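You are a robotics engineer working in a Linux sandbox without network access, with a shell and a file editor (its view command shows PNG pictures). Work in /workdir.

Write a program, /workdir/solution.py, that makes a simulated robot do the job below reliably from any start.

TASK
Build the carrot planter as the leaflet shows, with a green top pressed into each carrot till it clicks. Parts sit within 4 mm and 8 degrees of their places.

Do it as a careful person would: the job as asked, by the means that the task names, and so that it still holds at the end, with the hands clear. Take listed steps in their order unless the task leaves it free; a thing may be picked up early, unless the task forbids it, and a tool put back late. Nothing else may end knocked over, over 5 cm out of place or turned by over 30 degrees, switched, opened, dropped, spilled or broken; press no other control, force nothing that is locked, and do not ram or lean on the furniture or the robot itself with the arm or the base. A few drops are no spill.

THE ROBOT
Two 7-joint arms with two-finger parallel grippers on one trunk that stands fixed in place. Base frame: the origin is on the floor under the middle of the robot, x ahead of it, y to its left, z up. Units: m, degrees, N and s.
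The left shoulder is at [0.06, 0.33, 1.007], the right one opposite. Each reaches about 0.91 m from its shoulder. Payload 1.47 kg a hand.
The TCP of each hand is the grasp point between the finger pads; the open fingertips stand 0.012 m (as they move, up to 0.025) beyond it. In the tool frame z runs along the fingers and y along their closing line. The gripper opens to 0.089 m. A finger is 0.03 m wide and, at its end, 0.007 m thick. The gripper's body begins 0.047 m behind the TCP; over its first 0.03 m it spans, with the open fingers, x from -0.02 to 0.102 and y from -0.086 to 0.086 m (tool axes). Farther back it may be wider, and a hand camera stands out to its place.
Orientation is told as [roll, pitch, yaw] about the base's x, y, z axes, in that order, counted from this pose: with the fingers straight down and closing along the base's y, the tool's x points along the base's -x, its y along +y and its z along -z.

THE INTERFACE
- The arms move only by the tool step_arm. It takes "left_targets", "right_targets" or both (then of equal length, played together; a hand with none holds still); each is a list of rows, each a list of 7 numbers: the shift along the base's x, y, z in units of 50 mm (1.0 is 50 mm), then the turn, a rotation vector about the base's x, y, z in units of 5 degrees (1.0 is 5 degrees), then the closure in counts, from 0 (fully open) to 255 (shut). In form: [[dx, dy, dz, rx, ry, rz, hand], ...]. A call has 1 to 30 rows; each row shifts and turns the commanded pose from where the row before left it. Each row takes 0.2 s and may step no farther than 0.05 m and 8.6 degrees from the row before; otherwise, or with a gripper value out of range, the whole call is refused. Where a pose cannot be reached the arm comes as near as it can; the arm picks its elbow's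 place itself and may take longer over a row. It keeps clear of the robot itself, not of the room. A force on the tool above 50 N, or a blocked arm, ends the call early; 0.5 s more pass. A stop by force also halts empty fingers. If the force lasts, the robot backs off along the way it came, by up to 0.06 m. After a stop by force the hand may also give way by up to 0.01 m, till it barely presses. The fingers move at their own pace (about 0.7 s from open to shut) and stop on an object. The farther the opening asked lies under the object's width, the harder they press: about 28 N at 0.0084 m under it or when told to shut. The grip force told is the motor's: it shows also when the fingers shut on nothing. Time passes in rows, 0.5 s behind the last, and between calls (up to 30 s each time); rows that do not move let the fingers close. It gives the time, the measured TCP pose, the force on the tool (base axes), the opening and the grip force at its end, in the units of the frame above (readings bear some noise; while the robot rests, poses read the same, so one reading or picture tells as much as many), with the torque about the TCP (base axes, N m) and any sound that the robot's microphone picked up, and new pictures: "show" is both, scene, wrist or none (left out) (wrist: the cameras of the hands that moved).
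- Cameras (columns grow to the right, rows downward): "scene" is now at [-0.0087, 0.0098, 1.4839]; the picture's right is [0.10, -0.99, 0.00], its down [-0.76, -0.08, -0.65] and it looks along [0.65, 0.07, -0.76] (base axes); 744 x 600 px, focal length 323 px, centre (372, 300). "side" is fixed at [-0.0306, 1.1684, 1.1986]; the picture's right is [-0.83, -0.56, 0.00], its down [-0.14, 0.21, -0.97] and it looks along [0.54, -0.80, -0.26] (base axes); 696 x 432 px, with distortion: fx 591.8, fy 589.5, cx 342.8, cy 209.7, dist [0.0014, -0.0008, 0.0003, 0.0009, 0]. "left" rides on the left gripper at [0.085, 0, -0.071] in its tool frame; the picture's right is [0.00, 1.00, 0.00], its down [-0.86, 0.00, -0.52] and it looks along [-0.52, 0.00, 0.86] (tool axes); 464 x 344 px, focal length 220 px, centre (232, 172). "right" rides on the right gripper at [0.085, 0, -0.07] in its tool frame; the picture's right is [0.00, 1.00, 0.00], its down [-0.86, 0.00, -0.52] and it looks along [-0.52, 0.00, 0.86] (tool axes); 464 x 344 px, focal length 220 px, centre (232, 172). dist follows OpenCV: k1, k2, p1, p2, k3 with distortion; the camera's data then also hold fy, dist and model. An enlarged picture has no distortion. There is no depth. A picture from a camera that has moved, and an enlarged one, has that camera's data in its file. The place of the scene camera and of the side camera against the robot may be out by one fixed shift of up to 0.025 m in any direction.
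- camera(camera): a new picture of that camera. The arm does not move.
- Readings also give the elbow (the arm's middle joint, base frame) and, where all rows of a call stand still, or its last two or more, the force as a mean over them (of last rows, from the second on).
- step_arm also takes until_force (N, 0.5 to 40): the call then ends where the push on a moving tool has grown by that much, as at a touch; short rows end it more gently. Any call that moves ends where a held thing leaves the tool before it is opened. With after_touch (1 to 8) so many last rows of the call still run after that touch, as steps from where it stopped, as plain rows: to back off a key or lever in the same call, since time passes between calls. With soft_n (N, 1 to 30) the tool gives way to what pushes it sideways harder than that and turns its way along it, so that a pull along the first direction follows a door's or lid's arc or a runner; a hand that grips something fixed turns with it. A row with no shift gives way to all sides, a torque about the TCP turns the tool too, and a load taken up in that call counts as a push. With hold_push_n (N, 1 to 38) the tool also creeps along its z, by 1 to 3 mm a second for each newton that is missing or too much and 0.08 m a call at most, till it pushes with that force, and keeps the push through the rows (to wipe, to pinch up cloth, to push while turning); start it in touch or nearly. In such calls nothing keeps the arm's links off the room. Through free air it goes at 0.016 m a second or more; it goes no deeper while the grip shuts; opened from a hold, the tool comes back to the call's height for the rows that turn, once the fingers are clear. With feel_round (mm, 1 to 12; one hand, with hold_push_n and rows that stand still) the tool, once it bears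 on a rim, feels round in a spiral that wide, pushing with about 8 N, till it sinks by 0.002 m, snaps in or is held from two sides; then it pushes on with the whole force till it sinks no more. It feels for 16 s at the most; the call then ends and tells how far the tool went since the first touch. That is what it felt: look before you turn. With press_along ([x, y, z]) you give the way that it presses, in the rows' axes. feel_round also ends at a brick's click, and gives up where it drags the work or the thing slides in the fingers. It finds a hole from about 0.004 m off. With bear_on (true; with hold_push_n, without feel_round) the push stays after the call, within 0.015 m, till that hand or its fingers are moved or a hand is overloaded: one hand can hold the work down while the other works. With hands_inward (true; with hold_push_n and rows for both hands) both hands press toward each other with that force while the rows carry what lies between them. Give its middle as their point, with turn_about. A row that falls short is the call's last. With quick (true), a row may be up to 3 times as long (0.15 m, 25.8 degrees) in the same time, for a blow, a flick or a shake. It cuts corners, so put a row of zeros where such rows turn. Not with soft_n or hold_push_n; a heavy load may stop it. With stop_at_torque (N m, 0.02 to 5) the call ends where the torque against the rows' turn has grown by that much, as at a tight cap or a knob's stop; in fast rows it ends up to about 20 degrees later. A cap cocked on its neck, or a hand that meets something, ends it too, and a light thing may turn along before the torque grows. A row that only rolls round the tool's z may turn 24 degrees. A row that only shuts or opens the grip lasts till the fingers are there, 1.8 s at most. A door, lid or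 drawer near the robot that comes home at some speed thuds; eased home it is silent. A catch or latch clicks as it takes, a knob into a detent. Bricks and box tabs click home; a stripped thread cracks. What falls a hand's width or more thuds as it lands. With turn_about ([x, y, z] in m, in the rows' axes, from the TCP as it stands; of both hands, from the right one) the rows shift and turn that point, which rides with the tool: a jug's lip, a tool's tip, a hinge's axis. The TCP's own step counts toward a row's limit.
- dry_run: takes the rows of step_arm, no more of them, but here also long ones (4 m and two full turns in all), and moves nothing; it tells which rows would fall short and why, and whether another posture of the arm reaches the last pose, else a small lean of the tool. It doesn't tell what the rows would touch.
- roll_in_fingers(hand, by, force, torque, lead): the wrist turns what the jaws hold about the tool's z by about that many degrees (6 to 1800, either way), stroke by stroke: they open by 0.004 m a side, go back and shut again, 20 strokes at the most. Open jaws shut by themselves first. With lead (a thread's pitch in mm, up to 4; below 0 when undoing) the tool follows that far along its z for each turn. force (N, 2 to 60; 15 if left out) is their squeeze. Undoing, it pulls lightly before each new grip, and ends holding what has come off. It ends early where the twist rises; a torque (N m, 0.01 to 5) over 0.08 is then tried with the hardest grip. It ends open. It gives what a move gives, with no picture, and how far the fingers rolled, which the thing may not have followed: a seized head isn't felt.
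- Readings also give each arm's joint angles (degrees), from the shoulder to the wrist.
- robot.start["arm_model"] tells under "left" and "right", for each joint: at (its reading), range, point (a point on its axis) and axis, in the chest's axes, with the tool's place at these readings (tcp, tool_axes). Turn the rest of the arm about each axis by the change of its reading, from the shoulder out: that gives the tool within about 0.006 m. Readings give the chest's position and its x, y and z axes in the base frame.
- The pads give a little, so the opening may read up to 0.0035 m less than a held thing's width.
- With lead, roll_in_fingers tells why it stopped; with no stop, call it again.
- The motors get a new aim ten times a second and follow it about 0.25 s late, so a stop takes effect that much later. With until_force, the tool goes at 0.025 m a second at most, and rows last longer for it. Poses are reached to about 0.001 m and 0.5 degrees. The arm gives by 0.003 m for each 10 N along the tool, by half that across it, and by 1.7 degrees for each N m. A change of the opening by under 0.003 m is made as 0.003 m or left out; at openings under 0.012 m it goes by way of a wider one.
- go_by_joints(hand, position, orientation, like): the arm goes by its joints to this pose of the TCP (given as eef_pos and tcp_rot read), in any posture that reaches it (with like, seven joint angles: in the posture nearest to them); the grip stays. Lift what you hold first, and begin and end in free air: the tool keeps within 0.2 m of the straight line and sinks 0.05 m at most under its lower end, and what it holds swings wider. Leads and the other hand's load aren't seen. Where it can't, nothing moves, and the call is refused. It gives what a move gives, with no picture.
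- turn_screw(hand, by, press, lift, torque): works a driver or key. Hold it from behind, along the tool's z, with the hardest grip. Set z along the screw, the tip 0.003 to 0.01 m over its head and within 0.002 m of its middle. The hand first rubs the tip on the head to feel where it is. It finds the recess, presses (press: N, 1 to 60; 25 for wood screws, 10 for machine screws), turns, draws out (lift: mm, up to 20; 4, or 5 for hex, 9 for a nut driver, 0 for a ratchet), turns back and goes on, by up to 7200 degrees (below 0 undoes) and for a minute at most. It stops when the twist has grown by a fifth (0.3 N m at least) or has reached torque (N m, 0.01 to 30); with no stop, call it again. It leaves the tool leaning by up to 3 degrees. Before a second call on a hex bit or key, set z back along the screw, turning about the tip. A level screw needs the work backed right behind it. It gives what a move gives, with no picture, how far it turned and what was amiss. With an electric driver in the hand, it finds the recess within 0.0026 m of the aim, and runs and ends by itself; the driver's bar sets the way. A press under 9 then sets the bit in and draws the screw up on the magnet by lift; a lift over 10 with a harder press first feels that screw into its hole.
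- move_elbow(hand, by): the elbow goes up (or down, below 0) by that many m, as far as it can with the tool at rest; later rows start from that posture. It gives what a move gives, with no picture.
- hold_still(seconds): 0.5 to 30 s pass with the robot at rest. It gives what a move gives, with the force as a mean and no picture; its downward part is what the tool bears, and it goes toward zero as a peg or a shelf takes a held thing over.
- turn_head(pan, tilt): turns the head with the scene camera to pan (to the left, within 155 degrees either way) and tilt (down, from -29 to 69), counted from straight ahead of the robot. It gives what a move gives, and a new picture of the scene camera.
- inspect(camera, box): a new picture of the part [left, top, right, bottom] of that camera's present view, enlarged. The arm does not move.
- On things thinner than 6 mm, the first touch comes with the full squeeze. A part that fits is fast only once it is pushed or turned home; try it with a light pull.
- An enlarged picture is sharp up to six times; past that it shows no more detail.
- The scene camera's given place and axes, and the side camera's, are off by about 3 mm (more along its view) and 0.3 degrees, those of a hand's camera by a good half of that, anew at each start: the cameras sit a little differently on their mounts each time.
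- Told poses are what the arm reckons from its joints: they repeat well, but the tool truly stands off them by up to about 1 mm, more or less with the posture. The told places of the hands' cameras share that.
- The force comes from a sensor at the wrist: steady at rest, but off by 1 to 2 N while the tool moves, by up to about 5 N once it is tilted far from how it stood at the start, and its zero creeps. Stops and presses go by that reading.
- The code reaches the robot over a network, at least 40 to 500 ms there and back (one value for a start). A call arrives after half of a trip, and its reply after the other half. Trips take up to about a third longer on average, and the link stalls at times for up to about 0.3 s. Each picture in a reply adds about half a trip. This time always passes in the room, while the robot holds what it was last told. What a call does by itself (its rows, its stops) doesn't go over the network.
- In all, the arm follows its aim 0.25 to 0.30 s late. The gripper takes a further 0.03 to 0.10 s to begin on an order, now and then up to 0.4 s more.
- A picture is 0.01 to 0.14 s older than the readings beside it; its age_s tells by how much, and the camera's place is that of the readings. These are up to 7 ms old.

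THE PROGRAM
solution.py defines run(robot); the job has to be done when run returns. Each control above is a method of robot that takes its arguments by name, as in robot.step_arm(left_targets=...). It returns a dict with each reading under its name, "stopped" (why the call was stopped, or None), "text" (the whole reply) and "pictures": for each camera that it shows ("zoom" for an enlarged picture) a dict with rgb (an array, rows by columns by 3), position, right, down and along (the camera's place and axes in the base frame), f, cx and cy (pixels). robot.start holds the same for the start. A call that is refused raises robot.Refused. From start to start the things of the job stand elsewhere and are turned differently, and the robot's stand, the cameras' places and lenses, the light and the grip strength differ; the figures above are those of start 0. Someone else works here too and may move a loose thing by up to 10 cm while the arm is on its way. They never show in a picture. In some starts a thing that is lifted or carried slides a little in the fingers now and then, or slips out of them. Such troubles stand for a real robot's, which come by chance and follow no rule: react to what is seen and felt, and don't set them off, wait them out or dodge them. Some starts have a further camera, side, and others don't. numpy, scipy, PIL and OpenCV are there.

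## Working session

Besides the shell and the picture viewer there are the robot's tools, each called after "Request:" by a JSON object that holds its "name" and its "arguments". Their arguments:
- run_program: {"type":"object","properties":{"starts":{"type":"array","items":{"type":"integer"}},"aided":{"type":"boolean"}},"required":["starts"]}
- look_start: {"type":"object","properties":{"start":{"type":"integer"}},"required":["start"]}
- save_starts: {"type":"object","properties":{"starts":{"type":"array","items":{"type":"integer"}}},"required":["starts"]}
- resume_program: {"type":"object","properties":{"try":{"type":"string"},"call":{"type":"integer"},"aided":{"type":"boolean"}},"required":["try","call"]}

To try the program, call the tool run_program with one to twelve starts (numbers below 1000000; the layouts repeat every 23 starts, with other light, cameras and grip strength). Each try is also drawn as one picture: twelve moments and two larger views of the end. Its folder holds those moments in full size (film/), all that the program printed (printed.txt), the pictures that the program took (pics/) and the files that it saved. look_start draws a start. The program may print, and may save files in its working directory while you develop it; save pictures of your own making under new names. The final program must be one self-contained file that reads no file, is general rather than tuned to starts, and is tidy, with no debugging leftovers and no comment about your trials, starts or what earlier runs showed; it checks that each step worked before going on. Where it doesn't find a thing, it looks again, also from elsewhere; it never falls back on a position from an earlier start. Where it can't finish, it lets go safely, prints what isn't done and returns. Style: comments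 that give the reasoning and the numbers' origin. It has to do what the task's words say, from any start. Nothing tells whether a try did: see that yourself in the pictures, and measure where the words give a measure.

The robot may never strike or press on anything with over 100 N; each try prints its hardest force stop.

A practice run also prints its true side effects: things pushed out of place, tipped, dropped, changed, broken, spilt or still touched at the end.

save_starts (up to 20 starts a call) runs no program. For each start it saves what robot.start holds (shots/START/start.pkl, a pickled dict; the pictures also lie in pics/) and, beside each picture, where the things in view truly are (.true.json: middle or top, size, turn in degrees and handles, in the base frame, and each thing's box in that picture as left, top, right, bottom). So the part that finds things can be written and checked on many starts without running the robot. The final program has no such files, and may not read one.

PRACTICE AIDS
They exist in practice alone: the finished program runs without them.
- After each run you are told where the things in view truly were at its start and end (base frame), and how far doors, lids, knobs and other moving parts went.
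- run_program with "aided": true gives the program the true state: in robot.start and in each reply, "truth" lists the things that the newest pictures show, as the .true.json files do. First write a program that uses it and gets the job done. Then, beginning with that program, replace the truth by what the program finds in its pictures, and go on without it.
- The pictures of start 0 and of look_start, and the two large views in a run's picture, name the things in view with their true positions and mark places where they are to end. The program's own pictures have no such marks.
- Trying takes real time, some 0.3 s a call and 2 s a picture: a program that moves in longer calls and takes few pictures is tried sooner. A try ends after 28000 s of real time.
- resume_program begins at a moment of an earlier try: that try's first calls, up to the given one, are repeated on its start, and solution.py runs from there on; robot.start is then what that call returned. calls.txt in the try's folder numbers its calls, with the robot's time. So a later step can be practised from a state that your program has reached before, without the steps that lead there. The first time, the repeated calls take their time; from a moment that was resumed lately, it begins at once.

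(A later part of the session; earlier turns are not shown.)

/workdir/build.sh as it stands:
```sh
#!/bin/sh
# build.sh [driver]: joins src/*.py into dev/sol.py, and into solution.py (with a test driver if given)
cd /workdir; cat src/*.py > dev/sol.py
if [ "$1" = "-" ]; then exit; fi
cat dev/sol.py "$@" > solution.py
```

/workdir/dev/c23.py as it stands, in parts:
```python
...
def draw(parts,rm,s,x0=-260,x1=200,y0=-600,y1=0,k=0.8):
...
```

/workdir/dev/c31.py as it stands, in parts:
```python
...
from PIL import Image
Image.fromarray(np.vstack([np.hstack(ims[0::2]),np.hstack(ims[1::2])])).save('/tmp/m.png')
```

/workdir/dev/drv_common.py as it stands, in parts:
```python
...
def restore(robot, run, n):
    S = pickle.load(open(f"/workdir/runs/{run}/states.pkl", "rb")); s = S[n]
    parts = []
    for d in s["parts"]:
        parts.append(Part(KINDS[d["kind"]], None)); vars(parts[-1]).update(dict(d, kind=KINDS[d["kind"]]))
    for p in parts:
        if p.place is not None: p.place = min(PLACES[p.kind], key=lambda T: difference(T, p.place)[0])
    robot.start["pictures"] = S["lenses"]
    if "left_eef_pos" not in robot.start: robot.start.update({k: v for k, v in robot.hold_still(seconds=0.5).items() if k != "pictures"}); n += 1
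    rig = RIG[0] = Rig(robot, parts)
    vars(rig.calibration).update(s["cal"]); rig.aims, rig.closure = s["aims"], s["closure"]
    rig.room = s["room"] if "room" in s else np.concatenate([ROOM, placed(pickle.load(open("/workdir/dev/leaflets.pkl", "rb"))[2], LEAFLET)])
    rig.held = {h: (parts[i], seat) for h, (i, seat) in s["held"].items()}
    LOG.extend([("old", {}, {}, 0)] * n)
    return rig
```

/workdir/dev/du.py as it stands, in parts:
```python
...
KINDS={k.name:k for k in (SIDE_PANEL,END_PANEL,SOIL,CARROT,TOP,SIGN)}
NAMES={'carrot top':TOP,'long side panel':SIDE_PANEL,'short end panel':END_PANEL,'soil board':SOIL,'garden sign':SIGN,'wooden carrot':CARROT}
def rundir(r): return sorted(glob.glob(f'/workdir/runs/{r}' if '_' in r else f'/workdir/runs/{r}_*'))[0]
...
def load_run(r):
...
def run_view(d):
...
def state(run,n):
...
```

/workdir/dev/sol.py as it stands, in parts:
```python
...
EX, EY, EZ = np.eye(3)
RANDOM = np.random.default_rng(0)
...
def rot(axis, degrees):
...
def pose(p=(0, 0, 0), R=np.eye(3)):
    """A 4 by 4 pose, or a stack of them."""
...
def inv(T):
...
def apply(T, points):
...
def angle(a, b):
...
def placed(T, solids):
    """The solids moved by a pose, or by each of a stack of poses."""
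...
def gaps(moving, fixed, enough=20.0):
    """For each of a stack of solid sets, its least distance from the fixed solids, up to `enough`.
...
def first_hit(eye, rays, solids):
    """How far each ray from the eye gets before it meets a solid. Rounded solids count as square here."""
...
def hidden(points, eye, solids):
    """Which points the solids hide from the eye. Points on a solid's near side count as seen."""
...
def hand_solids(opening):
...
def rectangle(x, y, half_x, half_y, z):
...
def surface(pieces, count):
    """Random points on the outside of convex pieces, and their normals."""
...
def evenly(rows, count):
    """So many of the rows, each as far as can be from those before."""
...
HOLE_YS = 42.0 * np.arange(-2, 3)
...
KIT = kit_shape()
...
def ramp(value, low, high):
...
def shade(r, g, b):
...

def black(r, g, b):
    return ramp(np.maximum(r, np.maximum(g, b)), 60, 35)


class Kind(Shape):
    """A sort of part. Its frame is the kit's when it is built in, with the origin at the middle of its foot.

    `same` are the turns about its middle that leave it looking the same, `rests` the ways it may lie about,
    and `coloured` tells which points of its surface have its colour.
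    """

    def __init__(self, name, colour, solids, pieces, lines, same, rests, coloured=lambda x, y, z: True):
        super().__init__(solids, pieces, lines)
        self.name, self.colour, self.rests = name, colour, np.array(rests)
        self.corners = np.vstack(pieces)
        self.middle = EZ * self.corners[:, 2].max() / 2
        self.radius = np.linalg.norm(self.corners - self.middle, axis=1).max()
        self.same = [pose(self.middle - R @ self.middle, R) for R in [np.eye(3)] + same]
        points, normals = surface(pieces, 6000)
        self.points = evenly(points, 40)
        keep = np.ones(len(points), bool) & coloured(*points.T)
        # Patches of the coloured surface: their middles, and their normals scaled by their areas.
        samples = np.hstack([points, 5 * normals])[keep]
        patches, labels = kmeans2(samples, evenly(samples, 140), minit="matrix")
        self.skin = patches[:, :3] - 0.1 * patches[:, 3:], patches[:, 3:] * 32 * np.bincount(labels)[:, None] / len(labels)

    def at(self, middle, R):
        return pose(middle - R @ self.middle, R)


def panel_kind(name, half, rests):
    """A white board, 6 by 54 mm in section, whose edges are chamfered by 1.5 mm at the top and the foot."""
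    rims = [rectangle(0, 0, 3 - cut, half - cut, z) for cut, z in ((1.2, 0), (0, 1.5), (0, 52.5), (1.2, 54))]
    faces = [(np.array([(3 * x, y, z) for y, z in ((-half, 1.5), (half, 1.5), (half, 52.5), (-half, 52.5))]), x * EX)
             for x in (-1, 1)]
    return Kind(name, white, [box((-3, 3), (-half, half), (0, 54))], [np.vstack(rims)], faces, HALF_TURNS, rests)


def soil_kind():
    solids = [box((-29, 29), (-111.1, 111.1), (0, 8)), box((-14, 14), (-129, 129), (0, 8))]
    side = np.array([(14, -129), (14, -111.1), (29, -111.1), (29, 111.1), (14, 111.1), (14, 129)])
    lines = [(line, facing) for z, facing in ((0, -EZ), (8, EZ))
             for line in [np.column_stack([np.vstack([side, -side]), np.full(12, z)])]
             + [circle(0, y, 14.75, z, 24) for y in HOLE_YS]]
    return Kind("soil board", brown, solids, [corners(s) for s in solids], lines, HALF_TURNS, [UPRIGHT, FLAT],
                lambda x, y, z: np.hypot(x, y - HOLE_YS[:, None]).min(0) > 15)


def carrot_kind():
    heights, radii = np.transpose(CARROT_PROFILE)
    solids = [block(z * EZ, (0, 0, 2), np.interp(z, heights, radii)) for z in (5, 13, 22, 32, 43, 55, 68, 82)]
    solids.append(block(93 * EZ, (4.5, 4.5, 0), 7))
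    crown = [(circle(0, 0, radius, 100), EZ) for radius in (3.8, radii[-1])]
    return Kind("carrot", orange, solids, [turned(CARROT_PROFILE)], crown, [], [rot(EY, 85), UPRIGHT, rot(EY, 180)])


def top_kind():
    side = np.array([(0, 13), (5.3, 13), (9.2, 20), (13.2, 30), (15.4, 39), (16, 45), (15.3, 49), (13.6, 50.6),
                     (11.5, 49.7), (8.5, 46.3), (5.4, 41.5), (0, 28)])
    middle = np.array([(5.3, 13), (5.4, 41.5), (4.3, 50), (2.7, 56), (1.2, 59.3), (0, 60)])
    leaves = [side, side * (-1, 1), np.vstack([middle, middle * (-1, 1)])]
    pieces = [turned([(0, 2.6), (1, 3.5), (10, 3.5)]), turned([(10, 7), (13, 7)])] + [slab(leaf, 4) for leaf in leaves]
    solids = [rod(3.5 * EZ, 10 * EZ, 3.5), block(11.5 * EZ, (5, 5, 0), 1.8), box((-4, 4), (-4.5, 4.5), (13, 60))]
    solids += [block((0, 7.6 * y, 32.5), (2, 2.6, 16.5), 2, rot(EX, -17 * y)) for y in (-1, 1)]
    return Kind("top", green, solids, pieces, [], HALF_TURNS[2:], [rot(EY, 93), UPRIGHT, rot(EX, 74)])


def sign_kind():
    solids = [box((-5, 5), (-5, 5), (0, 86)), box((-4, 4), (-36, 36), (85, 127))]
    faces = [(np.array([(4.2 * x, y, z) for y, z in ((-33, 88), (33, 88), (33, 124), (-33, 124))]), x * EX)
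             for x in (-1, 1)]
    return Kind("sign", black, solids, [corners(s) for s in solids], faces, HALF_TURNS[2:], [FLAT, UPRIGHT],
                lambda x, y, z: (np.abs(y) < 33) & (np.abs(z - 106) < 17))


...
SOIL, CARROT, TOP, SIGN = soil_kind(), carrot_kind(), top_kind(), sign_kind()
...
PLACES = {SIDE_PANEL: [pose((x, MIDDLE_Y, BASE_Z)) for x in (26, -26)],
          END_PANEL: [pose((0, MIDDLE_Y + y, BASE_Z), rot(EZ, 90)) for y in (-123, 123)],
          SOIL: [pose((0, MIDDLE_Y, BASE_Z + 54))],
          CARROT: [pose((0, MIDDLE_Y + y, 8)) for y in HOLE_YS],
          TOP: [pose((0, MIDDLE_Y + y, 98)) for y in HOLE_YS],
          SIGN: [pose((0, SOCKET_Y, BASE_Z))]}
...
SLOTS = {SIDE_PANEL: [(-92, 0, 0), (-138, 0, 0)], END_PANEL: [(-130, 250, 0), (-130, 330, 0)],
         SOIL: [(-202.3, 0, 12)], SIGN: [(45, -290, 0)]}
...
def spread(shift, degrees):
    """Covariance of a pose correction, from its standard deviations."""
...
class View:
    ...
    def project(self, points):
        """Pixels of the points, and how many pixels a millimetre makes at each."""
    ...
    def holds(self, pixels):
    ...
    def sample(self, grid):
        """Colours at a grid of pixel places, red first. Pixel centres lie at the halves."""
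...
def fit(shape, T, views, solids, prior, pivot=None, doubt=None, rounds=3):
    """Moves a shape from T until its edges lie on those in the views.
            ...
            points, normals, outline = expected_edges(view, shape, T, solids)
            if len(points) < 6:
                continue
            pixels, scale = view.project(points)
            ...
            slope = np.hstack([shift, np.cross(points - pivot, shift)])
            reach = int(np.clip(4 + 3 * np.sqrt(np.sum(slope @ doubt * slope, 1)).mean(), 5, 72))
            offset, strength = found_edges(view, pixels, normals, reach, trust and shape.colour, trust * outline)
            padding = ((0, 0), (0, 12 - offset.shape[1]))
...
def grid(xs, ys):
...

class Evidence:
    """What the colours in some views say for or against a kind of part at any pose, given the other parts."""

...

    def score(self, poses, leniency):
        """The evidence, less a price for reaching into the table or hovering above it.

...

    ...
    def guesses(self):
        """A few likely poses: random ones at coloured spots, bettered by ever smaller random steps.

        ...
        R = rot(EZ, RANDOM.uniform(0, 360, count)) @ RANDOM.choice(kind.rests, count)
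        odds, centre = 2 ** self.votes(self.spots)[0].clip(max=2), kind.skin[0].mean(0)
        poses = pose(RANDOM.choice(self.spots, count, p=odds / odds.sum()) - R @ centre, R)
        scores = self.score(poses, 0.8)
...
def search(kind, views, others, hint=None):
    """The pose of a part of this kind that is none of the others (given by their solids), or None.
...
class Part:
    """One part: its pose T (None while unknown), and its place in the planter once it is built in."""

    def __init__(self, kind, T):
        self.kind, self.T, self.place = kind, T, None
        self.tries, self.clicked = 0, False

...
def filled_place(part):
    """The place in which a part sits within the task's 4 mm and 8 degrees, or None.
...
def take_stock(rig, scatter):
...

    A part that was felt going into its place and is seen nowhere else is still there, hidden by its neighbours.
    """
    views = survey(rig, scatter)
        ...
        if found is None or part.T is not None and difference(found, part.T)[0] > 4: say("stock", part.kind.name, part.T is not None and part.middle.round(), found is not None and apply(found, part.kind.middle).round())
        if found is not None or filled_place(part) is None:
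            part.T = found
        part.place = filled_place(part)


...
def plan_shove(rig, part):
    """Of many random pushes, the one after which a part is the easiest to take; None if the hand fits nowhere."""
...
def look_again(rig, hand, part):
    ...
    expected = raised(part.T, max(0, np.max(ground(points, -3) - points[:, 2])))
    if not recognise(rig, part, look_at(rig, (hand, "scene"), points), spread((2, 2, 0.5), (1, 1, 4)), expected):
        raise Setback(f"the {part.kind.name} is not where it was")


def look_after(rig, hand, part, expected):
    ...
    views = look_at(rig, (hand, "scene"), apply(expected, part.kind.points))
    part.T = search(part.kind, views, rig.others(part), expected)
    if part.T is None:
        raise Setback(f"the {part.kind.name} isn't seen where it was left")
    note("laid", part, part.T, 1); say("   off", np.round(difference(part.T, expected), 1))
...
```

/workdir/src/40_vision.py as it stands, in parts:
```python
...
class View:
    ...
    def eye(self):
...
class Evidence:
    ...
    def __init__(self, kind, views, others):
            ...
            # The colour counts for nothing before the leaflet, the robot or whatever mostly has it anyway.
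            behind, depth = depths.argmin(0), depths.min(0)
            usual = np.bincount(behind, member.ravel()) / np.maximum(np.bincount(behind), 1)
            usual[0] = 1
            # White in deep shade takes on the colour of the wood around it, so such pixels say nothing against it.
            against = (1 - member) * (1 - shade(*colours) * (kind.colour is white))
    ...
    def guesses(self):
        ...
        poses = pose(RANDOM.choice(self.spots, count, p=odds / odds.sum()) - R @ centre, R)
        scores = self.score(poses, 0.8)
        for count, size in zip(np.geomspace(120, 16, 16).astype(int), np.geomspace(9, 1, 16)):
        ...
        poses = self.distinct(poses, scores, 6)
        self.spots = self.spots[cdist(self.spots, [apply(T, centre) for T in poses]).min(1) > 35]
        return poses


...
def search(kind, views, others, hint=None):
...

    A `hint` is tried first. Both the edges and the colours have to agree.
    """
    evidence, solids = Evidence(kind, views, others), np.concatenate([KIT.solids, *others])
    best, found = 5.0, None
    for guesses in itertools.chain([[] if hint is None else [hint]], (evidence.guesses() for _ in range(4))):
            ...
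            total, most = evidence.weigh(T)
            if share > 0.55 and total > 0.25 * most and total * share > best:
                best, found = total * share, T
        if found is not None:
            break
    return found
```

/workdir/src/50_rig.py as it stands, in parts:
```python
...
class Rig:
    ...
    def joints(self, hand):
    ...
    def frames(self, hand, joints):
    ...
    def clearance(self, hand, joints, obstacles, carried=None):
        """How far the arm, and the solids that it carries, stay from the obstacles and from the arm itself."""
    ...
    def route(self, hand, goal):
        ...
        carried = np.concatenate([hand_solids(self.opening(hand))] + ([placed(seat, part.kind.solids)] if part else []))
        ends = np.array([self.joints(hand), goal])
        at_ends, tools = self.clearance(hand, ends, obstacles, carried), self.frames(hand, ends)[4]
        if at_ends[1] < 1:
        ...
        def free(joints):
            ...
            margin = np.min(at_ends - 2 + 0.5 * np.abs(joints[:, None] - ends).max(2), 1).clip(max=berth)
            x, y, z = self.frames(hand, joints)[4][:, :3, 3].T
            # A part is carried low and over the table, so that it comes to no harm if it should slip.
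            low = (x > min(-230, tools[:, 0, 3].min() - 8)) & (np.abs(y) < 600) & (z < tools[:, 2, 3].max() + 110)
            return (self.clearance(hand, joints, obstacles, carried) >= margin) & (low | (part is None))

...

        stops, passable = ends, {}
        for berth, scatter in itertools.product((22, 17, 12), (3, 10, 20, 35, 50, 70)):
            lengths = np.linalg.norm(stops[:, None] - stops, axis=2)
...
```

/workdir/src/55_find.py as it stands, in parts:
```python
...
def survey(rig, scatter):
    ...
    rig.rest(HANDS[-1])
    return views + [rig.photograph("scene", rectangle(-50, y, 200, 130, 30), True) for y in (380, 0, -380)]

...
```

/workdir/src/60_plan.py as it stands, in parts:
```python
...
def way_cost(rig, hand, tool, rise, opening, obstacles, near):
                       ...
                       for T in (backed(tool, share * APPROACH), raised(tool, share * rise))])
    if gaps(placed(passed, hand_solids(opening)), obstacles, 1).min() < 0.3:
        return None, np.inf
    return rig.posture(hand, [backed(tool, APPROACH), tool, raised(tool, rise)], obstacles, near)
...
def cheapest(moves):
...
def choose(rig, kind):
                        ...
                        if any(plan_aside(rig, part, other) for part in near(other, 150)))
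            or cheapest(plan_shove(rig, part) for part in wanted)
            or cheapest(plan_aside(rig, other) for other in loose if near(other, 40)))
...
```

```bash
cd /workdir && python - <<'E'
p='src/30_models.py'; s=open(p).read()
s=s.replace('''def black(r, g, b):
    return ramp(np.maximum(r, np.maximum(g, b)), 60, 35)
''','''def black(r, g, b):
    return ramp(np.maximum(r, np.maximum(g, b)), 60, 35)


def wooden(r, g, b):
    return ramp(b / r, 0.8, 0.7) * ramp(r, 40, 60) * ramp(np.abs(g / r - 0.8), 0.22, 0.14)
''')
s=s.replace('''    and `coloured` tells which points of its surface have its colour.
    """

    def __init__(self, name, colour, solids, pieces, lines, same, rests, coloured=lambda x, y, z: True):
        super().__init__(solids, pieces, lines)
        self.name, self.colour, self.rests = name, colour, np.array(rests)
''','''    and `paint` tells which of the `colours` a point of its surface has, or -1 where there is a hole.
    """

    def __init__(self, name, colours, solids, pieces, lines, same, rests, paint=lambda x, y, z: 0 * x):
        super().__init__(solids, pieces, lines)
        self.name, self.colours, self.rests = name, colours, np.array(rests)
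''')
old=s[s.index("        keep = np.ones(len(points), bool)"):s.index("    def at(self")]
s=s.replace(old,'''        # Patches of the surface: their middles, their normals scaled by their areas, and their colours.
        samples = np.column_stack([points, 5 * normals, 1000 * paint(*points.T)])[paint(*points.T) >= 0]
        patches, labels = kmeans2(samples, evenly(samples, 140), minit="matrix")
        middles, normals, areas = patches[:, :3], patches[:, 3:6] / 5, 160 * np.bincount(labels) / len(labels)
        self.skin = middles - 0.5 * normals, normals * areas[:, None]
        self.coats = np.round(patches[:, 6] / 1000).astype(int)

''')
s=s.replace("Kind(name, white,","Kind(name, [white],").replace('Kind("soil board", brown,','Kind("soil board", [brown],').replace('Kind("carrot", orange,','Kind("carrot", [orange],').replace('Kind("top", green,','Kind("top", [green],').replace('Kind("sign", black,','Kind("sign", [wooden, black],')
s=s.replace("lambda x, y, z: np.hypot(x, y - HOLE_YS[:, None]).min(0) > 15)","lambda x, y, z: -1 * (np.hypot(x, y - HOLE_YS[:, None]).min(0) < 15))")
s=s.replace("(np.abs(z - 106) < 17))","(np.abs(z - 106) < 18))")
open(p,'w').write(s)

p='src/40_vision.py'; s=open(p).read()
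s=s.replace("trust and shape.colour,","trust and shape.colours[0],")
old=s[s.index("class Evidence:"):s.index("    def score(self")]
new='''def colour_weight(colour, colours, behind):
    """What each pixel says for (up to 1) or against (down to -1) a thing of some colour.

    `behind` numbers what the pixel would show otherwise: room or robot, table, mat, wood, then other parts.
    The colour counts for nothing before the first of these, nor before whatever mostly has it anyway.
    """
    member = colour(*colours)
    usual = np.bincount(behind.ravel(), member.ravel(), 3) / np.maximum(np.bincount(behind.ravel(), None, 3), 1)
    usual[0] = 1
    if colour is black:
        # The lettering belongs to the sign's black face, and shadows on the mat are black too.
        member, usual[2] = cv2.morphologyEx(member, cv2.MORPH_CLOSE, np.ones((5, 5))), 1
        return member * ramp(usual[behind], 0.6, 0.25) - (1 - member) * np.maximum(wooden(*colours), 0.3)
    # White in deep shade takes on the colour of the wood around it, so such pixels say nothing against it.
    return member * ramp(usual[behind], 0.6, 0.25) - (1 - member) * (1 - shade(*colours) * (colour is white))


class Evidence:
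    """What the colours in some views say for or against a kind of part at any pose, given the other parts."""

    def __init__(self, kind, views, others):
        self.kind, self.maps, spots = kind, [], [np.zeros((0, 3))]
        for view in views:
            colours, rays, depths = view.sparse
            depths = np.array(depths + [first_hit(view.eye, rays, solids) for solids in others])
            behind, depth = depths.argmin(0).reshape(colours[0].shape), depths.min(0)
            weights = np.array([colour_weight(colour, colours, behind) for colour in kind.colours])
            stress = 1
            if kind in (CARROT, TOP):
                # Where two carrots or tops touch, the rim of their patch tells more than its inside.
                inside = cv2.GaussianBlur(kind.colours[0](*colours), (0, 0), 1.5 * view.f / np.median(depth))
                stress = 1.6 - 1.2 * inside * (weights > 0)
            self.maps.append((view, np.float32([weights, weights * stress]), depth.reshape(behind.shape)))
            sure = np.flatnonzero(cv2.erode(weights.max(0), np.ones((3, 3))) > 0.3)
            sure = sure[RANDOM.random(len(sure)) < (depth[sure] / view.f) ** 2]
            spots.append(view.eye + rays[sure] * (depth[sure] - RANDOM.exponential(25, len(sure)))[:, None])
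        self.spots = np.vstack(spots)

    def votes(self, points, coats, normals=None, rim=False):
        """The evidence at each point, summed over the views that have it in sight, and the most it could be."""
        total, most = np.zeros((2, *points.shape[:-1]))
        for view, weights, depth in self.maps:
            pixels, toward = view.project(points)[0], view.eye - points
            seen = view.holds(pixels)
            if seen.any():
                distance = np.sqrt(np.einsum("...i,...i", toward, toward))
                column, row = np.moveaxis(np.clip(pixels, 0, view.size - 2).astype(int) // 2, -1, 0)
                seen &= distance < depth[row, column] + 3
                if normals is not None:
                    seen = seen * np.maximum(np.einsum("...i,...i", normals, toward), 0) / distance
                total, most = total + seen * weights[int(rim), coats, row, column], most + seen
        return total, most

    def weigh(self, poses, rim=False):
        """The same for the part at each pose, summed over its surface."""
        points, normals = (rows @ poses[..., :3, :3].swapaxes(-1, -2) for rows in self.kind.skin)
        if white in self.kind.colours:
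            # A face that looks down or to the back wall takes on the table's colour.
            normals *= (normals @ (EZ - EX) > 0)[..., None]
        return np.sum(self.votes(points + poses[..., None, :3, 3], self.kind.coats, normals, rim), -1)

'''
s=s.replace(old,new)
s=s.replace('''        odds, centre = 2 ** self.votes(self.spots)[0].clip(max=2), kind.skin[0].mean(0)
''','''        votes = np.max([self.votes(self.spots, coat)[0] for coat in range(len(kind.colours))], 0)
        odds, centre = 2 ** votes.clip(max=2), kind.skin[0].mean(0)
''')
open(p,'w').write(s)

p='src/50_rig.py'; s=open(p).read()
s=s.replace('''    """One part: its pose T (None while unknown), and its place in the planter once it is built in."""
''','''    """One part: its pose T (None while unknown), and its place in the planter once it is built in.

    A `doubtful` pose only says where to look first.
    """
''').replace("self.tries, self.clicked = 0, False","self.tries, self.clicked, self.doubtful = 0, False, True")
open(p,'w').write(s)
p='src/55_find.py'; s=open(p).read()
s=s.replace('''    A part that was felt going into its place and is seen nowhere else is still there, hidden by its neighbours.
''','''    A part that is seen nowhere else, and that no close look has missed, is still where it was, but hidden.
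''').replace('''        if found is not None or filled_place(part) is None:
            part.T = found
        part.place = filled_place(part)
''','''        if found is not None or part.doubtful:
            part.T = found
        part.place, part.doubtful = filled_place(part), False
''')
open(p,'w').write(s)
p='src/70_job.py'; s=open(p).read()
s=s.replace('''(1, 1, 4)), expected):
''','''(1, 1, 4)), expected):
        part.doubtful = True
''').replace('''    part.T = search(part.kind, views, rig.others(part), expected)
    if part.T is None:
''','''    found = search(part.kind, views, rig.others(part), expected)
    part.T = expected if found is None else found
    if found is None:
''')
open(p,'w').write(s)
E
./build.sh -; cd dev; cat > c33.py <<'E'
# regression: search in recorded surveys
from du import *
import sol
def surveys(r):
    L,D=load_run(r); out=[];cur=[]
    for d in D:
        c=L[d['n']-1][0]
        if c=='camera' and d['n']>4: cur.append(d)
        elif cur and c=='inspect' and d['camera']=='scene':
            cur.append(d)
            if sum(x['camera']=='scene' for x in cur)==3: out.append(cur);cur=[]
        else: cur=[]
    return L,out
def truths(L,ds,kind):
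    P=[]
    for d in ds:
        th=L[d['n']-1][2].get('truth') or []
        for t in (th['things'] if isinstance(th,dict) else th):
            if NAMES.get(t['name']) is kind: P.append(apply(ds[-1]['base'],1000*np.array(t['centre'])))
    return np.array(P)
if __name__=='__main__':
  kind=KINDS[sys.argv[1]]
  for r in sys.argv[2:]:
    L,S=surveys(r); print(r,end=' ')
    for ds in S:
        V=[run_view(d) for d in ds]; P=truths(L,ds,kind)
        others=[placed(T,KINDS[n].solids) for n,T in ds[-1]['parts'] if T is not None and n!=kind.name]
        t=time.time(); T=search(kind,V,others)
        if T is None: print(f"[{ds[-1]['n']} NONE {P[0].round() if len(P) else ''}]",end=' ');continue
        tot,most=Evidence(kind,V,others).weigh(T); sh=fit(kind,T,V,np.concatenate([KIT.solids,*others]),spread(.3,.3))[2]
        print(f"[{ds[-1]['n']} z{apply(T,kind.middle)[2]:.0f} e{np.linalg.norm(P-apply(T,kind.middle),axis=1).min():.1f} {tot:.0f}/{most:.0f} s{sh:.2f} {time.time()-t:.0f}s]",end=' ',flush=True)
    print()
E
python c33.py sign 025_start0 025_start1 024_start9 & python c33.py sign 025_start4 023_start5 023_start9 > /tmp/o2; wait; cat /tmp/o2
```

```text
025_start0 [31 z63 e2.1 55/132 s0.75 4s] [604 z6 e1.1 90/285 s0.83 6s] [705 z7 e2.1 87/217 s0.85 5s] [744 z6 e1.7 72/178 s0.87 5s] [779 z6 e1.8 82/201 s0.79 5s] [817 z6 e1.6 61/128 s0.89 6s] [857 z6 e1.4 70/165 s0.94 5s] 
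025_start1 [29 z63 e1.2 59/147 s0.80 3s] [347 z64 e0.4 68/170 s0.78 4s] [370 NONE [  45. -290.   63.]] [396 NONE [  45. -290.   63.]] [484 z64 e0.3 41/135 s0.81 8s] [762 NONE [-180. -221.    5.]] [836 NONE [-180. -221.    5.]] 
024_start9 [714 NONE [-269. -462.   -2.]] 
025_start4 [31 z63 e1.0 43/126 s0.77 4s] [686 z6 e0.7 96/309 s0.88 6s] [742 z6 e0.8 64/187 s0.83 5s] [782 z6 e0.9 66/213 s0.89 5s] [819 z6 e1.0 80/222 s0.81 6s] [857 z6 e1.0 55/124 s0.91 5s] 
023_start5 [32 NONE [  46. -290.   64.]] [532 z64 e2.7 34/95 s0.80 5s] [638 z64 e0.8 47/150 s0.82 7s] 
023_start9 [29 z63 e0.8 63/143 s0.80 4s] 
```

```bash
cd /workdir/dev; cat > c34.py <<'E'
from c33 import *
ims=[]
for r,n,h in (('025_start1',370,289),('025_start1',762,629),('023_start5',32,32),('024_start9',714,714)):
    L,S=surveys(r); ds=[s for s in S if s[-1]['n']==n][0]
    st=pickle.load(open(rundir(r)+'/states.pkl','rb'))[h]; T=[p['T'] for p in st['parts'] if p['kind']=='sign'][0]
    V=[run_view(d) for d in ds]; others=[placed(t,KINDS[k].solids) for k,t in ds[-1]['parts'] if t is not None and k!='sign']
    T,_,sh=fit(SIGN,T,V,np.concatenate([KIT.solids,*others]),spread(2,2))
    print(r,n,round(sh,2),Evidence(SIGN,V,others).weigh(T))
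    best=None
    for v in V:
        E=Evidence(SIGN,[v],others); pts=apply(T,SIGN.skin[0]); nn=SIGN.skin[1]@T[:3,:3].T
        t,m=E.votes(pts,SIGN.coats,nn)
        if m.sum()>3:
            print('   ',v.d['n'],v.d['camera'],[f"{t[SIGN.coats==c].sum():.0f}/{m[SIGN.coats==c].sum():.0f}" for c in (0,1)])
            if best is None or m.sum()>best[0]: best=m.sum(),v,E
    _,v,E=best; px=v.project(apply(T,SIGN.corners))[0]; c=(px.min(0)+px.max(0))/2; hw=np.ptp(px,axis=0).max()*.7
    g=grid(np.linspace(c[0]-hw,c[0]+hw,220),np.linspace(c[1]-hw,c[1]+hw,220)).astype(np.float32)
    col=[np.moveaxis(v.sample(g),0,-1)]+[np.repeat(127+127*cv2.remap(w,g/2-.5,None,cv2.INTER_NEAREST)[...,None],3,2) for w in E.maps[0][1][0]]
    ims.append(np.vstack(col).clip(0,255).astype(np.uint8))
cv2.imwrite('/tmp/m.png',np.hstack(ims)[...,::-1])
E
python c34.py
```

```text
025_start1 370 0.78 [ 40.81 181.55]
    350 left ['1/22', '-5/14']
    354 left ['-0/11', '-2/2']
    356 left ['0/5', '0/0']
    362 right ['1/12', '-2/9']
    364 right ['4/16', '-3/8']
    366 right ['2/16', '20/20']
    370 scene ['2/22', '24/24']
025_start1 762 0.79 [ 53.61 242.37]
    742 left ['10/10', '-4/16']
    748 left ['11/17', '-5/9']
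    752 right ['10/10', '-9/29']
    756 right ['7/24', '-6/20']
    758 right ['7/7', '-2/8']
    761 scene ['14/15', '-3/26']
    762 scene ['24/24', '-3/24']
023_start5 32 0.81 [ 43.53 127.25]
    15 left ['-0/13', '-2/2']
    21 right ['0/4', '0/0']
    23 right ['6/15', '-4/4']
    25 right ['10/15', '-3/4']
    27 right ['0/10', '13/13']
    32 scene ['0/22', '24/24']
024_start9 714 0.63 [ 41.04 131.14]
    696 left ['-2/23', '-7/7']
    706 right ['0/3', '1/5']
    710 right ['-1/27', '29/29']
    714 scene ['-2/15', '23/23']
```

View /tmp/m.png

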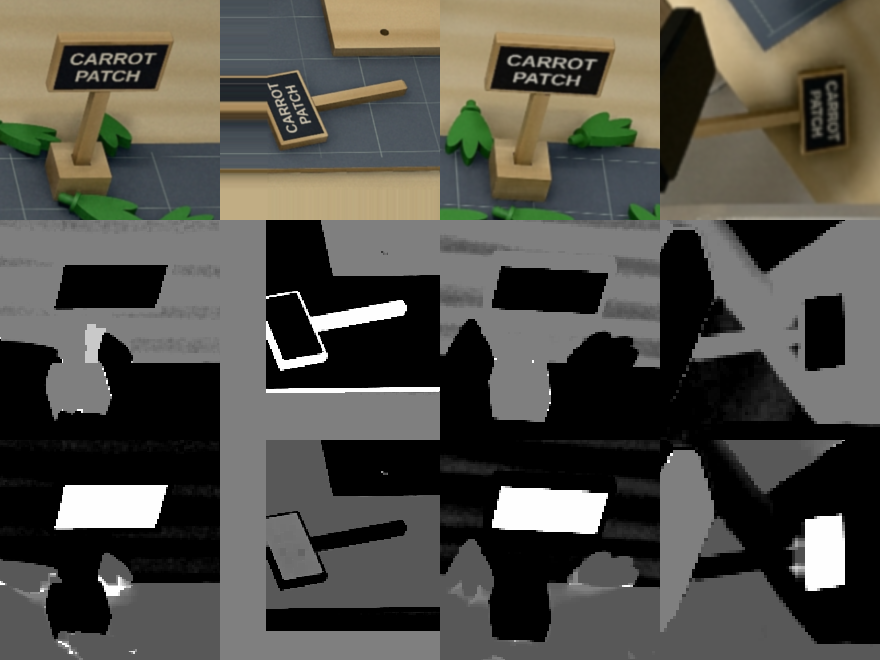

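```bash
cd /workdir && python - <<'E'
p='src/40_vision.py'; s=open(p).read()
old=s[s.index("    member = colour(*colours)\n    usual"):s.index("class Evidence:")]
s=s.replace(old,'''    member, telling = colour(*colours), 1
    usual = np.bincount(behind.ravel(), member.ravel(), 3) / np.maximum(np.bincount(behind.ravel(), None, 3), 1)
    usual[0] = 1
    if colour is black:
        # Shadows on the mat are black too. The sign's lettering belongs to its face, and from afar makes it grey.
        member, usual[2], telling = cv2.morphologyEx(member, cv2.MORPH_CLOSE, np.ones((5, 5))), 1, wooden(*colours)
    if colour is white:
        # White in deep shade takes on the colour of the wood around it.
        telling = 1 - shade(*colours)
    return member * ramp(usual[behind], 0.6, 0.25) - (1 - member) * telling


''')
s=s.replace("total > 0.25 * most and","total > 0.25 * most / len(kind.colours) and")
s=s.replace("    A `hint` is tried first. Both the edges and the colours have to agree.\n","    A `hint` is tried first. Both the edges and the colours have to agree; of the sign's two colours only one\n    stands out at a time.\n")
open(p,'w').write(s)
E
./build.sh -; cd dev; python c33.py sign 025_start0 025_start1 024_start9 & python c33.py sign 025_start4 023_start5 023_start9 > /tmp/o2; wait; cat /tmp/o2; ls ../runs
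```

```text
025_start0 [31 NONE [  46. -290.   65.]] [604 z6 e1.1 116/285 s0.83 5s] [705 z6 e1.0 96/217 s0.84 5s] [744 z6 e1.7 77/178 s0.87 5s] [779 z8 e2.2 106/203 s0.73 5s] [817 z6 e1.6 67/127 s0.89 5s] [857 z6 e1.4 79/165 s0.94 4s] 
025_start1 [29 z63 e1.2 55/146 s0.80 4s] [347 z64 e0.4 73/169 s0.78 5s] [370 NONE [  45. -290.   63.]] [396 z66 e2.3 34/155 s0.79 4s] [484 NONE [  45. -290.   63.]] [762 z6 e0.9 76/240 s0.78 5s] [836 z6 e1.1 88/263 s0.88 5s] 
024_start9 [714 z-5 e85.7 42/160 s0.58 4s] 
025_start4 [31 z63 e1.0 45/128 s0.77 4s] [686 z6 e0.7 127/309 s0.88 5s] [742 z6 e0.8 80/188 s0.83 5s] [782 z6 e0.9 81/213 s0.89 5s] [819 z6 e1.0 94/222 s0.81 5s] [857 z6 e1.0 60/124 s0.91 5s] 
023_start5 [32 z63 e1.1 43/127 s0.82 4s] [532 NONE [  45. -290.   64.]] [638 z65 e1.0 44/145 s0.77 7s] 
023_start9 [29 NONE [  46. -290.   64.]] 
002_start0
003_start0
004_start7
005_start7
007_start2
007_start9
008_start12
008_start31
008_start33
008_start47
008_start5
008_start52
008_start57
008_start69
008_start7
008_start72
008_start96
009_start2
010_start2
011_start2
012_start2
013_start2
014_start2
015_start2
016_start2
017_start2
018_start2
019_start2
020_start2
021_start7
022_start5
022_start9
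023_start5
023_start9
024_start9
025_start0
025_start1
025_start4
```

```bash
cd /workdir && python - <<'E'
p='src/40_vision.py'; s=open(p).read()
s=s.replace("self.kind, self.maps, spots = kind, [], [np.zeros((0, 3))]","self.kind, self.maps, spots = kind, [], [np.zeros((0, 4))]")
s=s.replace('''            behind, depth = depths.argmin(0).reshape(colours[0].shape), depths.min(0)
''','''            behind, depth = depths.argmin(0), depths.min(0)
            # The mat's rim is as brown as the table.
            behind = (behind - (behind == 2) * (view.eye[2] + depth * rays[:, 2] < -0.5)).reshape(colours[0].shape)
''')
old=s[s.index("            sure = np.flatnonzero(cv2.erode"):s.index("        self.spots = np.vstack(spots)")]
s=s.replace(old,'''            for coat, weight in enumerate(weights):
                sure = np.flatnonzero(cv2.erode(weight, np.ones((3, 3))) > 0.3)
                sure = sure[RANDOM.random(len(sure)) < (depth[sure] / view.f) ** 2]
                points = view.eye + rays[sure] * (depth[sure] - RANDOM.exponential(25, len(sure)))[:, None]
                spots.append(np.column_stack([points, np.full(len(sure), coat)]))
''')
old=s[s.index("        votes = np.max([self.votes(self.spots"):s.index("        scores = self.score(poses, 0.8)")]
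s=s.replace(old,'''        points, coats = self.spots[:, :3], self.spots[:, 3].astype(int)
        odds = 2 ** self.votes(points, coats)[0].clip(max=2)
        chosen = RANDOM.choice(len(odds), count, p=odds / odds.sum())
        centres = np.array([kind.skin[0][kind.coats == coat].mean(0) for coat in range(len(kind.colours))])
        poses = pose(points[chosen], R) @ pose(-centres[coats[chosen]])
''')
s=s.replace('''        self.spots = self.spots[cdist(self.spots, [apply(T, centre) for T in poses]).min(1) > 35]
        return poses
''','''        self.spots = self.spots[cdist(points, np.vstack([apply(T, centres) for T in poses])).min(1) > 35]
        if kind is SIGN:
            # On the table only the edges tell on which side of the board the stem is.
            return np.concatenate([poses, poses @ pose(centres[1], rot(EX, 180)) @ pose(-centres[1])])
        return poses
''')
open(p,'w').write(s)
E
./build.sh -; cd dev; python c33.py sign 025_start0 025_start1 024_start9 024_start9 024_start9 & python c33.py sign 025_start4 023_start5 023_start9 > /tmp/o2; wait; cat /tmp/o2
```

```text
025_start0 [31 z63 e2.1 55/132 s0.74 4s] [604 z6 e1.1 116/285 s0.83 7s] [705 z6 e1.0 96/217 s0.84 7s] [744 z6 e1.1 83/177 s0.86 7s] [779 z6 e1.8 92/201 s0.79 6s] [817 z6 e1.6 67/128 s0.90 6s] [857 z6 e1.4 79/165 s0.94 6s] 
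025_start1 [29 NONE [  45. -290.   64.]] [347 z64 e0.4 69/170 s0.78 6s] [370 NONE [  45. -290.   63.]] [396 z66 e2.3 35/153 s0.80 10s] [484 z64 e0.3 43/135 s0.81 18s] [762 z6 e0.9 76/240 s0.78 7s] [836 z6 e1.1 88/263 s0.88 7s] 
024_start9 [714 z-5 e85.7 42/160 s0.58 7s] 
024_start9 [714 z-2 e4.7 29/133 s0.56 6s] 
024_start9 [714 z-2 e4.5 20/126 s0.65 7s] 
025_start4 [31 z65 e2.4 43/126 s0.75 9s] [686 z6 e0.7 127/309 s0.88 6s] [742 z6 e0.8 80/187 s0.83 6s] [782 z6 e0.9 81/213 s0.89 7s] [819 z6 e1.0 94/222 s0.81 7s] [857 z6 e1.0 60/124 s0.91 6s] 
023_start5 [32 z63 e1.1 44/127 s0.82 5s] [532 z63 e0.9 38/104 s0.83 12s] [638 z64 e1.0 50/149 s0.82 21s] 
023_start9 [29 z63 e0.9 63/142 s0.80 5s] 
```

```bash
cd /workdir && python - <<'E'
p='src/50_rig.py'; s=open(p).read()
old=s[s.index("            x, y, z = self.frames(hand, joints)[4]"):s.index("            return (self.clearance(hand, joints, obstacles, carried) >= margin)")]
s=s.replace(old,'''            # A part is carried low and well clear of the table's edge, so that it comes to no harm if it should slip.
            x, y, z, _ = (self.frames(hand, np.vstack([ends, joints]))[4] @ middle).T
            low = ((x > min(10 * berth - 350, x[:2].min() - 12)) & (np.abs(y) < 600) & (z < z[:2].max() + 110))[2:]
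''')
s=s.replace('''        ends = np.array([self.joints(hand), goal])
''','''        middle = np.append(apply(seat, part.kind.middle) if part else np.zeros(3), 1)
        ends = np.array([self.joints(hand), goal])
''')
s=s.replace('''        stops, passable = ends, {}
''','''        # The berth that is given to things and to the table's edge is wide at first, and shrinks if need be.
        stops, passable = ends, {}
''')
open(p,'w').write(s)
E
./build.sh -; cd dev; cat > c35.py <<'E'
from c33 import *
L,S=surveys('024_start9'); ds=S[0]; V=[run_view(d) for d in ds]
others=[placed(T,KINDS[n].solids) for n,T in ds[-1]['parts'] if T is not None and n!='sign']
solids=np.concatenate([KIT.solids,*others]); E=Evidence(SIGN,V,others); R=[]
for g in E.guesses():
    T,_,sh=fit(SIGN,g,V,solids,spread((6,6,3),10),doubt=spread(2,120/SIGN.radius))
    T,_,sh=fit(SIGN,T,V,solids,spread((6,6,3),10),doubt=spread(SIGN.radius/30,1))
    print(apply(g,SIGN.middle).round(),apply(T,SIGN.middle).round(),round(sh,2),E.weigh(T).round()); R.append(T)
print(truths(L,ds,SIGN)[0])
ims=[]
for v in V:
    if v.d['n'] in (696,710,714):
        c=v.project(np.array([-250,-500,0]))[0]; hw=130*v.project(np.array([-250,-500,0]))[1]
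        ims.append(np.moveaxis(v.sample(grid(np.linspace(c[0]-hw,c[0]+hw,300),np.linspace(c[1]-hw,c[1]+hw,300))),0,-1))
cv2.imwrite('/tmp/m.png',np.hstack(ims).clip(0,255)[...,::-1])
E
python c35.py
```

```text
[-196. -505.    2.] [-195. -504.   -2.] 0.52 [ 45. 154.]
[-269. -462.   -0.] [-273. -461.   -2.] 0.64 [ 20. 126.]
[-197. -512.   -3.] [-195. -504.   -2.] 0.52 [ 45. 154.]
[-191. -493.    3.] [-198. -501.    2.] 0.48 [ 19. 153.]
[-201. -510.    3.] [-195. -504.   -2.] 0.52 [ 45. 154.]
[-268. -456.    1.] [-273. -461.   -2.] 0.65 [ 20. 126.]
[-269. -462.   -4.] [-273. -461.   -2.] 0.64 [ 20. 126.]
[-196. -503.    1.] [-195. -504.   -2.] 0.52 [ 45. 154.]
[-266. -463.   -4.] [-273. -461.   -2.] 0.65 [ 20. 126.]
[-271. -468.    0.] [-273. -461.   -2.] 0.65 [ 20. 126.]
[-268. -458.   -2.] [-273. -461.   -2.] 0.65 [ 20. 126.]
[-200. -506.    3.] [-199. -501.    3.] 0.48 [ 19. 153.]
[-268.51 -462.4    -2.19][ WARN:0@7.434] global loadsave.cpp:1063 imwrite_ Unsupported depth image for selected encoder is fallbacked to CV_8U.
```

View /tmp/m.png

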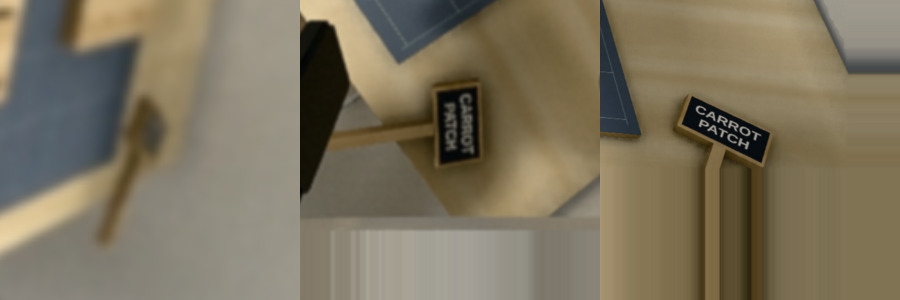

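```bash
cd /workdir && python - <<'E'
p='src/40_vision.py'; s=open(p).read()
old=s[s.index("        if kind is SIGN:\n            # On the table"):s.index("        return poses\n\n\ndef ground")]
s=s.replace(old,"")
old=s[s.index("    best, found = 5.0, None"):s.index("        if found is not None:\n            break")]
s=s.replace(old,'''    best, found = 0.0, None
    for guesses in itertools.chain([[] if hint is None else [hint]], (evidence.guesses() for _ in range(4))):
        if kind is SIGN:
            # On the table only the edges tell on which side of the board the stem is.
            guesses = [T for guess in guesses for T in (guess, guess @ pose(212 * EZ, rot(EX, 180)))]
        for guess in guesses:
            T, _, share = fit(kind, guess, views, solids, spread((6, 6, 3), 10), doubt=spread(2, 120 / kind.radius))
            if share > 0.35:
                T, _, share = fit(kind, T, views, solids, spread((6, 6, 3), 10), doubt=spread(kind.radius / 30, 1))
            total, most = evidence.weigh(T)
            merit = share if kind is SIGN else total * share
            if share > 0.55 and total > max(5 / share, 0.25 * most / len(kind.colours)) and merit > best:
                best, found = merit, T
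''')
open(p,'w').write(s)
p='src/55_find.py'; s=open(p).read()
s=s.replace("rectangle(-50, y, 200, 130, 30)","rectangle(-40, y, 240, 130, 0)")
open(p,'w').write(s)
E
./build.sh -; cd dev; cat > c36.py <<'E'
from c23 import *
rig=state('025_start1',347)
part=[p for p in rig.parts if p.kind is CARROT and p.place is None][0]; print(part.T.round(2), inv(rig.calibration.base)[:3,3])
im=draw([(p.kind.name,p.T) for p in rig.parts if p.T is not None],rig.room,1,-100,300,0,500,1.2)
cv2.imwrite('/tmp/m.png',im[...,::-1])
for k in range(5):
    t=time.time(); m=plan_shove(rig,part); print(m and (m.stroke.round(),m.start[:3,3].round(),angle(m.start[:3,2],-EZ).round(),m.cost),time.time()-t)
E
python c36.py
```

```text
[[ -0.16  -0.89   0.43  98.07]
 [  0.15   0.41   0.9  168.6 ]
 [ -0.97   0.21   0.07   1.14]
 [  0.     0.     0.     1.  ]] [685.09  -2.22 747.46]
(array([-36., -51.,   0.]), array([137., 280.,  23.]), np.float64(23.0), np.float64(33.923196509465875)) 3.697140693664551
(array([-28., -43.,   0.]), array([133., 284.,  25.]), np.float64(47.0), np.float64(40.51389559955809)) 3.7681703567504883
None 3.8634133338928223
None 3.9016153812408447
(array([-27., -38.,   0.]), array([140., 285.,  23.]), np.float64(21.0), np.float64(36.141145029789584)) 4.090522289276123
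```

View /tmp/m.png

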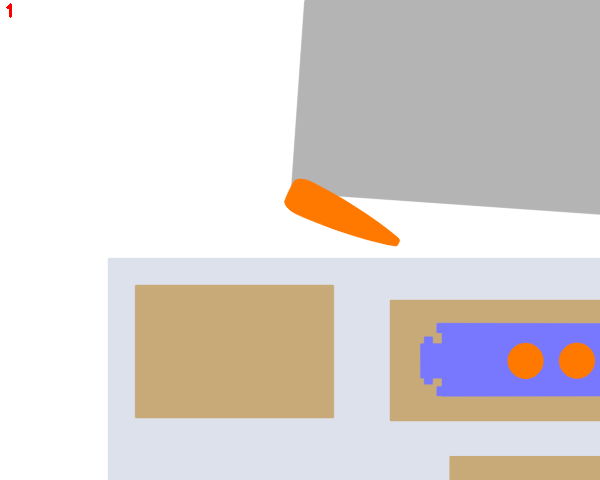

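```bash
cd /workdir && python - <<'E'
p='src/60_plan.py'; s=open(p).read()
s=s.replace("cheapest(plan_shove(rig, part) for part in wanted)","cheapest(plan_shove(rig, part) for part in (wanted * 5)[:5])")
s=s.replace('''    if gaps(placed(passed, hand_solids(opening)), obstacles, 1).min() < 0.3:
''','''    # The pose drawn back is reached by go_by_joints, which ends up to 2 mm off.
    room = gaps(placed(passed, hand_solids(opening)), obstacles, 4)
    if room.min() < 0.3 or room[-2] < 3:
''')
open(p,'w').write(s)
E
./build.sh -; cd dev; cat > c37.py <<'E'
# regression: first stock-taking of recorded runs
from c33 import *
for r in sys.argv[1:]:
    L,S=surveys(r); ds=S[0]; V=[run_view(d) for d in ds]; t=time.time()
    parts=[Part(kind, pose(SLOTS[kind][i]) if kind in SLOTS else None) for kind, places in PLACES.items() for i in range(len(places))]
    out=[]
    for p in sorted(parts,key=lambda p:p.T is None):
        p.T=search(p.kind,V,[q.solids for q in parts if q is not p and q.T is not None],p.T); P=truths(L,ds,p.kind)
        out.append(p.kind.name[:2]+(' NONE' if p.T is None else f"{np.linalg.norm(P-p.middle,axis=1).min():.1f}"))
    print(r,*out,f"{time.time()-t:.0f}s",flush=True)
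E
(python c37.py 025_start0 025_start1 008_start12 008_start31 008_start33;  python c33.py sign 024_start9 024_start9) & python c37.py 025_start4 023_start5 023_start9 008_start57 008_start72 008_start7 > /tmp/o2; wait; cat /tmp/o2
```

```text
025_start0 si1.8 si1.0 en2.3 en2.3 so2.4 si2.1 ca2.9 ca1.8 ca1.8 ca2.3 ca2.4 to2.5 to2.2 to3.4 to2.2 to3.0 37s
025_start1 si0.7 si0.3 en0.2 en0.8 so0.7 si1.2 ca0.7 ca0.2 ca0.9 ca1.0 ca0.8 to0.7 to0.8 to1.3 to0.9 to1.7 37s
008_start12 si0.4 si0.4 en0.6 en0.9 so0.7 si0.4 ca0.5 ca0.7 ca0.5 ca0.4 ca0.7 to0.7 to0.7 to0.8 to0.7 to1.4 34s
008_start31 si0.9 si0.4 en0.9 en0.8 so0.8 si2.0 ca0.5 ca0.0 ca0.7 ca0.6 ca0.7 to0.6 to1.3 to0.6 to0.3 to0.8 34s
008_start33 si0.9 si1.1 en0.5 en0.2 so0.7 si1.9 ca0.8 ca0.3 ca0.4 ca0.4 ca0.3 to0.8 to0.9 to0.6 to0.9 to0.5 34s
024_start9 [714 z-2 e4.4 20/126 s0.65 7s] 
024_start9 [714 z-2 e4.5 20/126 s0.65 7s] 
025_start4 si0.5 si1.4 en0.8 en0.3 so0.6 si1.0 ca0.6 ca0.3 ca1.1 ca0.2 ca1.3 to1.1 to0.3 to1.9 to0.8 to0.8 37s
023_start5 si0.5 si0.3 en0.2 en0.7 so1.4 si1.1 ca0.4 ca0.3 ca0.7 ca0.6 ca1.1 to1.3 to0.9 to0.9 to1.4 to1.5 39s
023_start9 si1.0 si0.9 en0.4 en0.3 so1.0 si0.9 ca0.8 ca1.3 ca1.1 ca1.0 ca1.2 to0.7 to1.1 to0.9 to0.8 to0.8 35s
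008_start57 si0.5 si0.8 en0.6 en0.6 so0.8 si0.6 ca0.6 ca0.7 ca0.6 ca0.4 ca0.9 to1.3 to1.0 to1.5 to1.1 to0.7 36s
008_start72 si0.8 si0.8 en1.0 en0.5 so1.0 si1.8 ca1.0 ca0.7 ca0.9 ca0.7 ca1.2 to1.0 to1.1 to1.2 to0.8 to1.0 34s
008_start7 si0.4 si0.6 en0.5 en0.4 so0.9 si0.6 ca0.3 ca0.3 ca0.7 ca0.4 ca0.5 to1.2 to0.6 to1.2 to1.0 to0.9 32s
```

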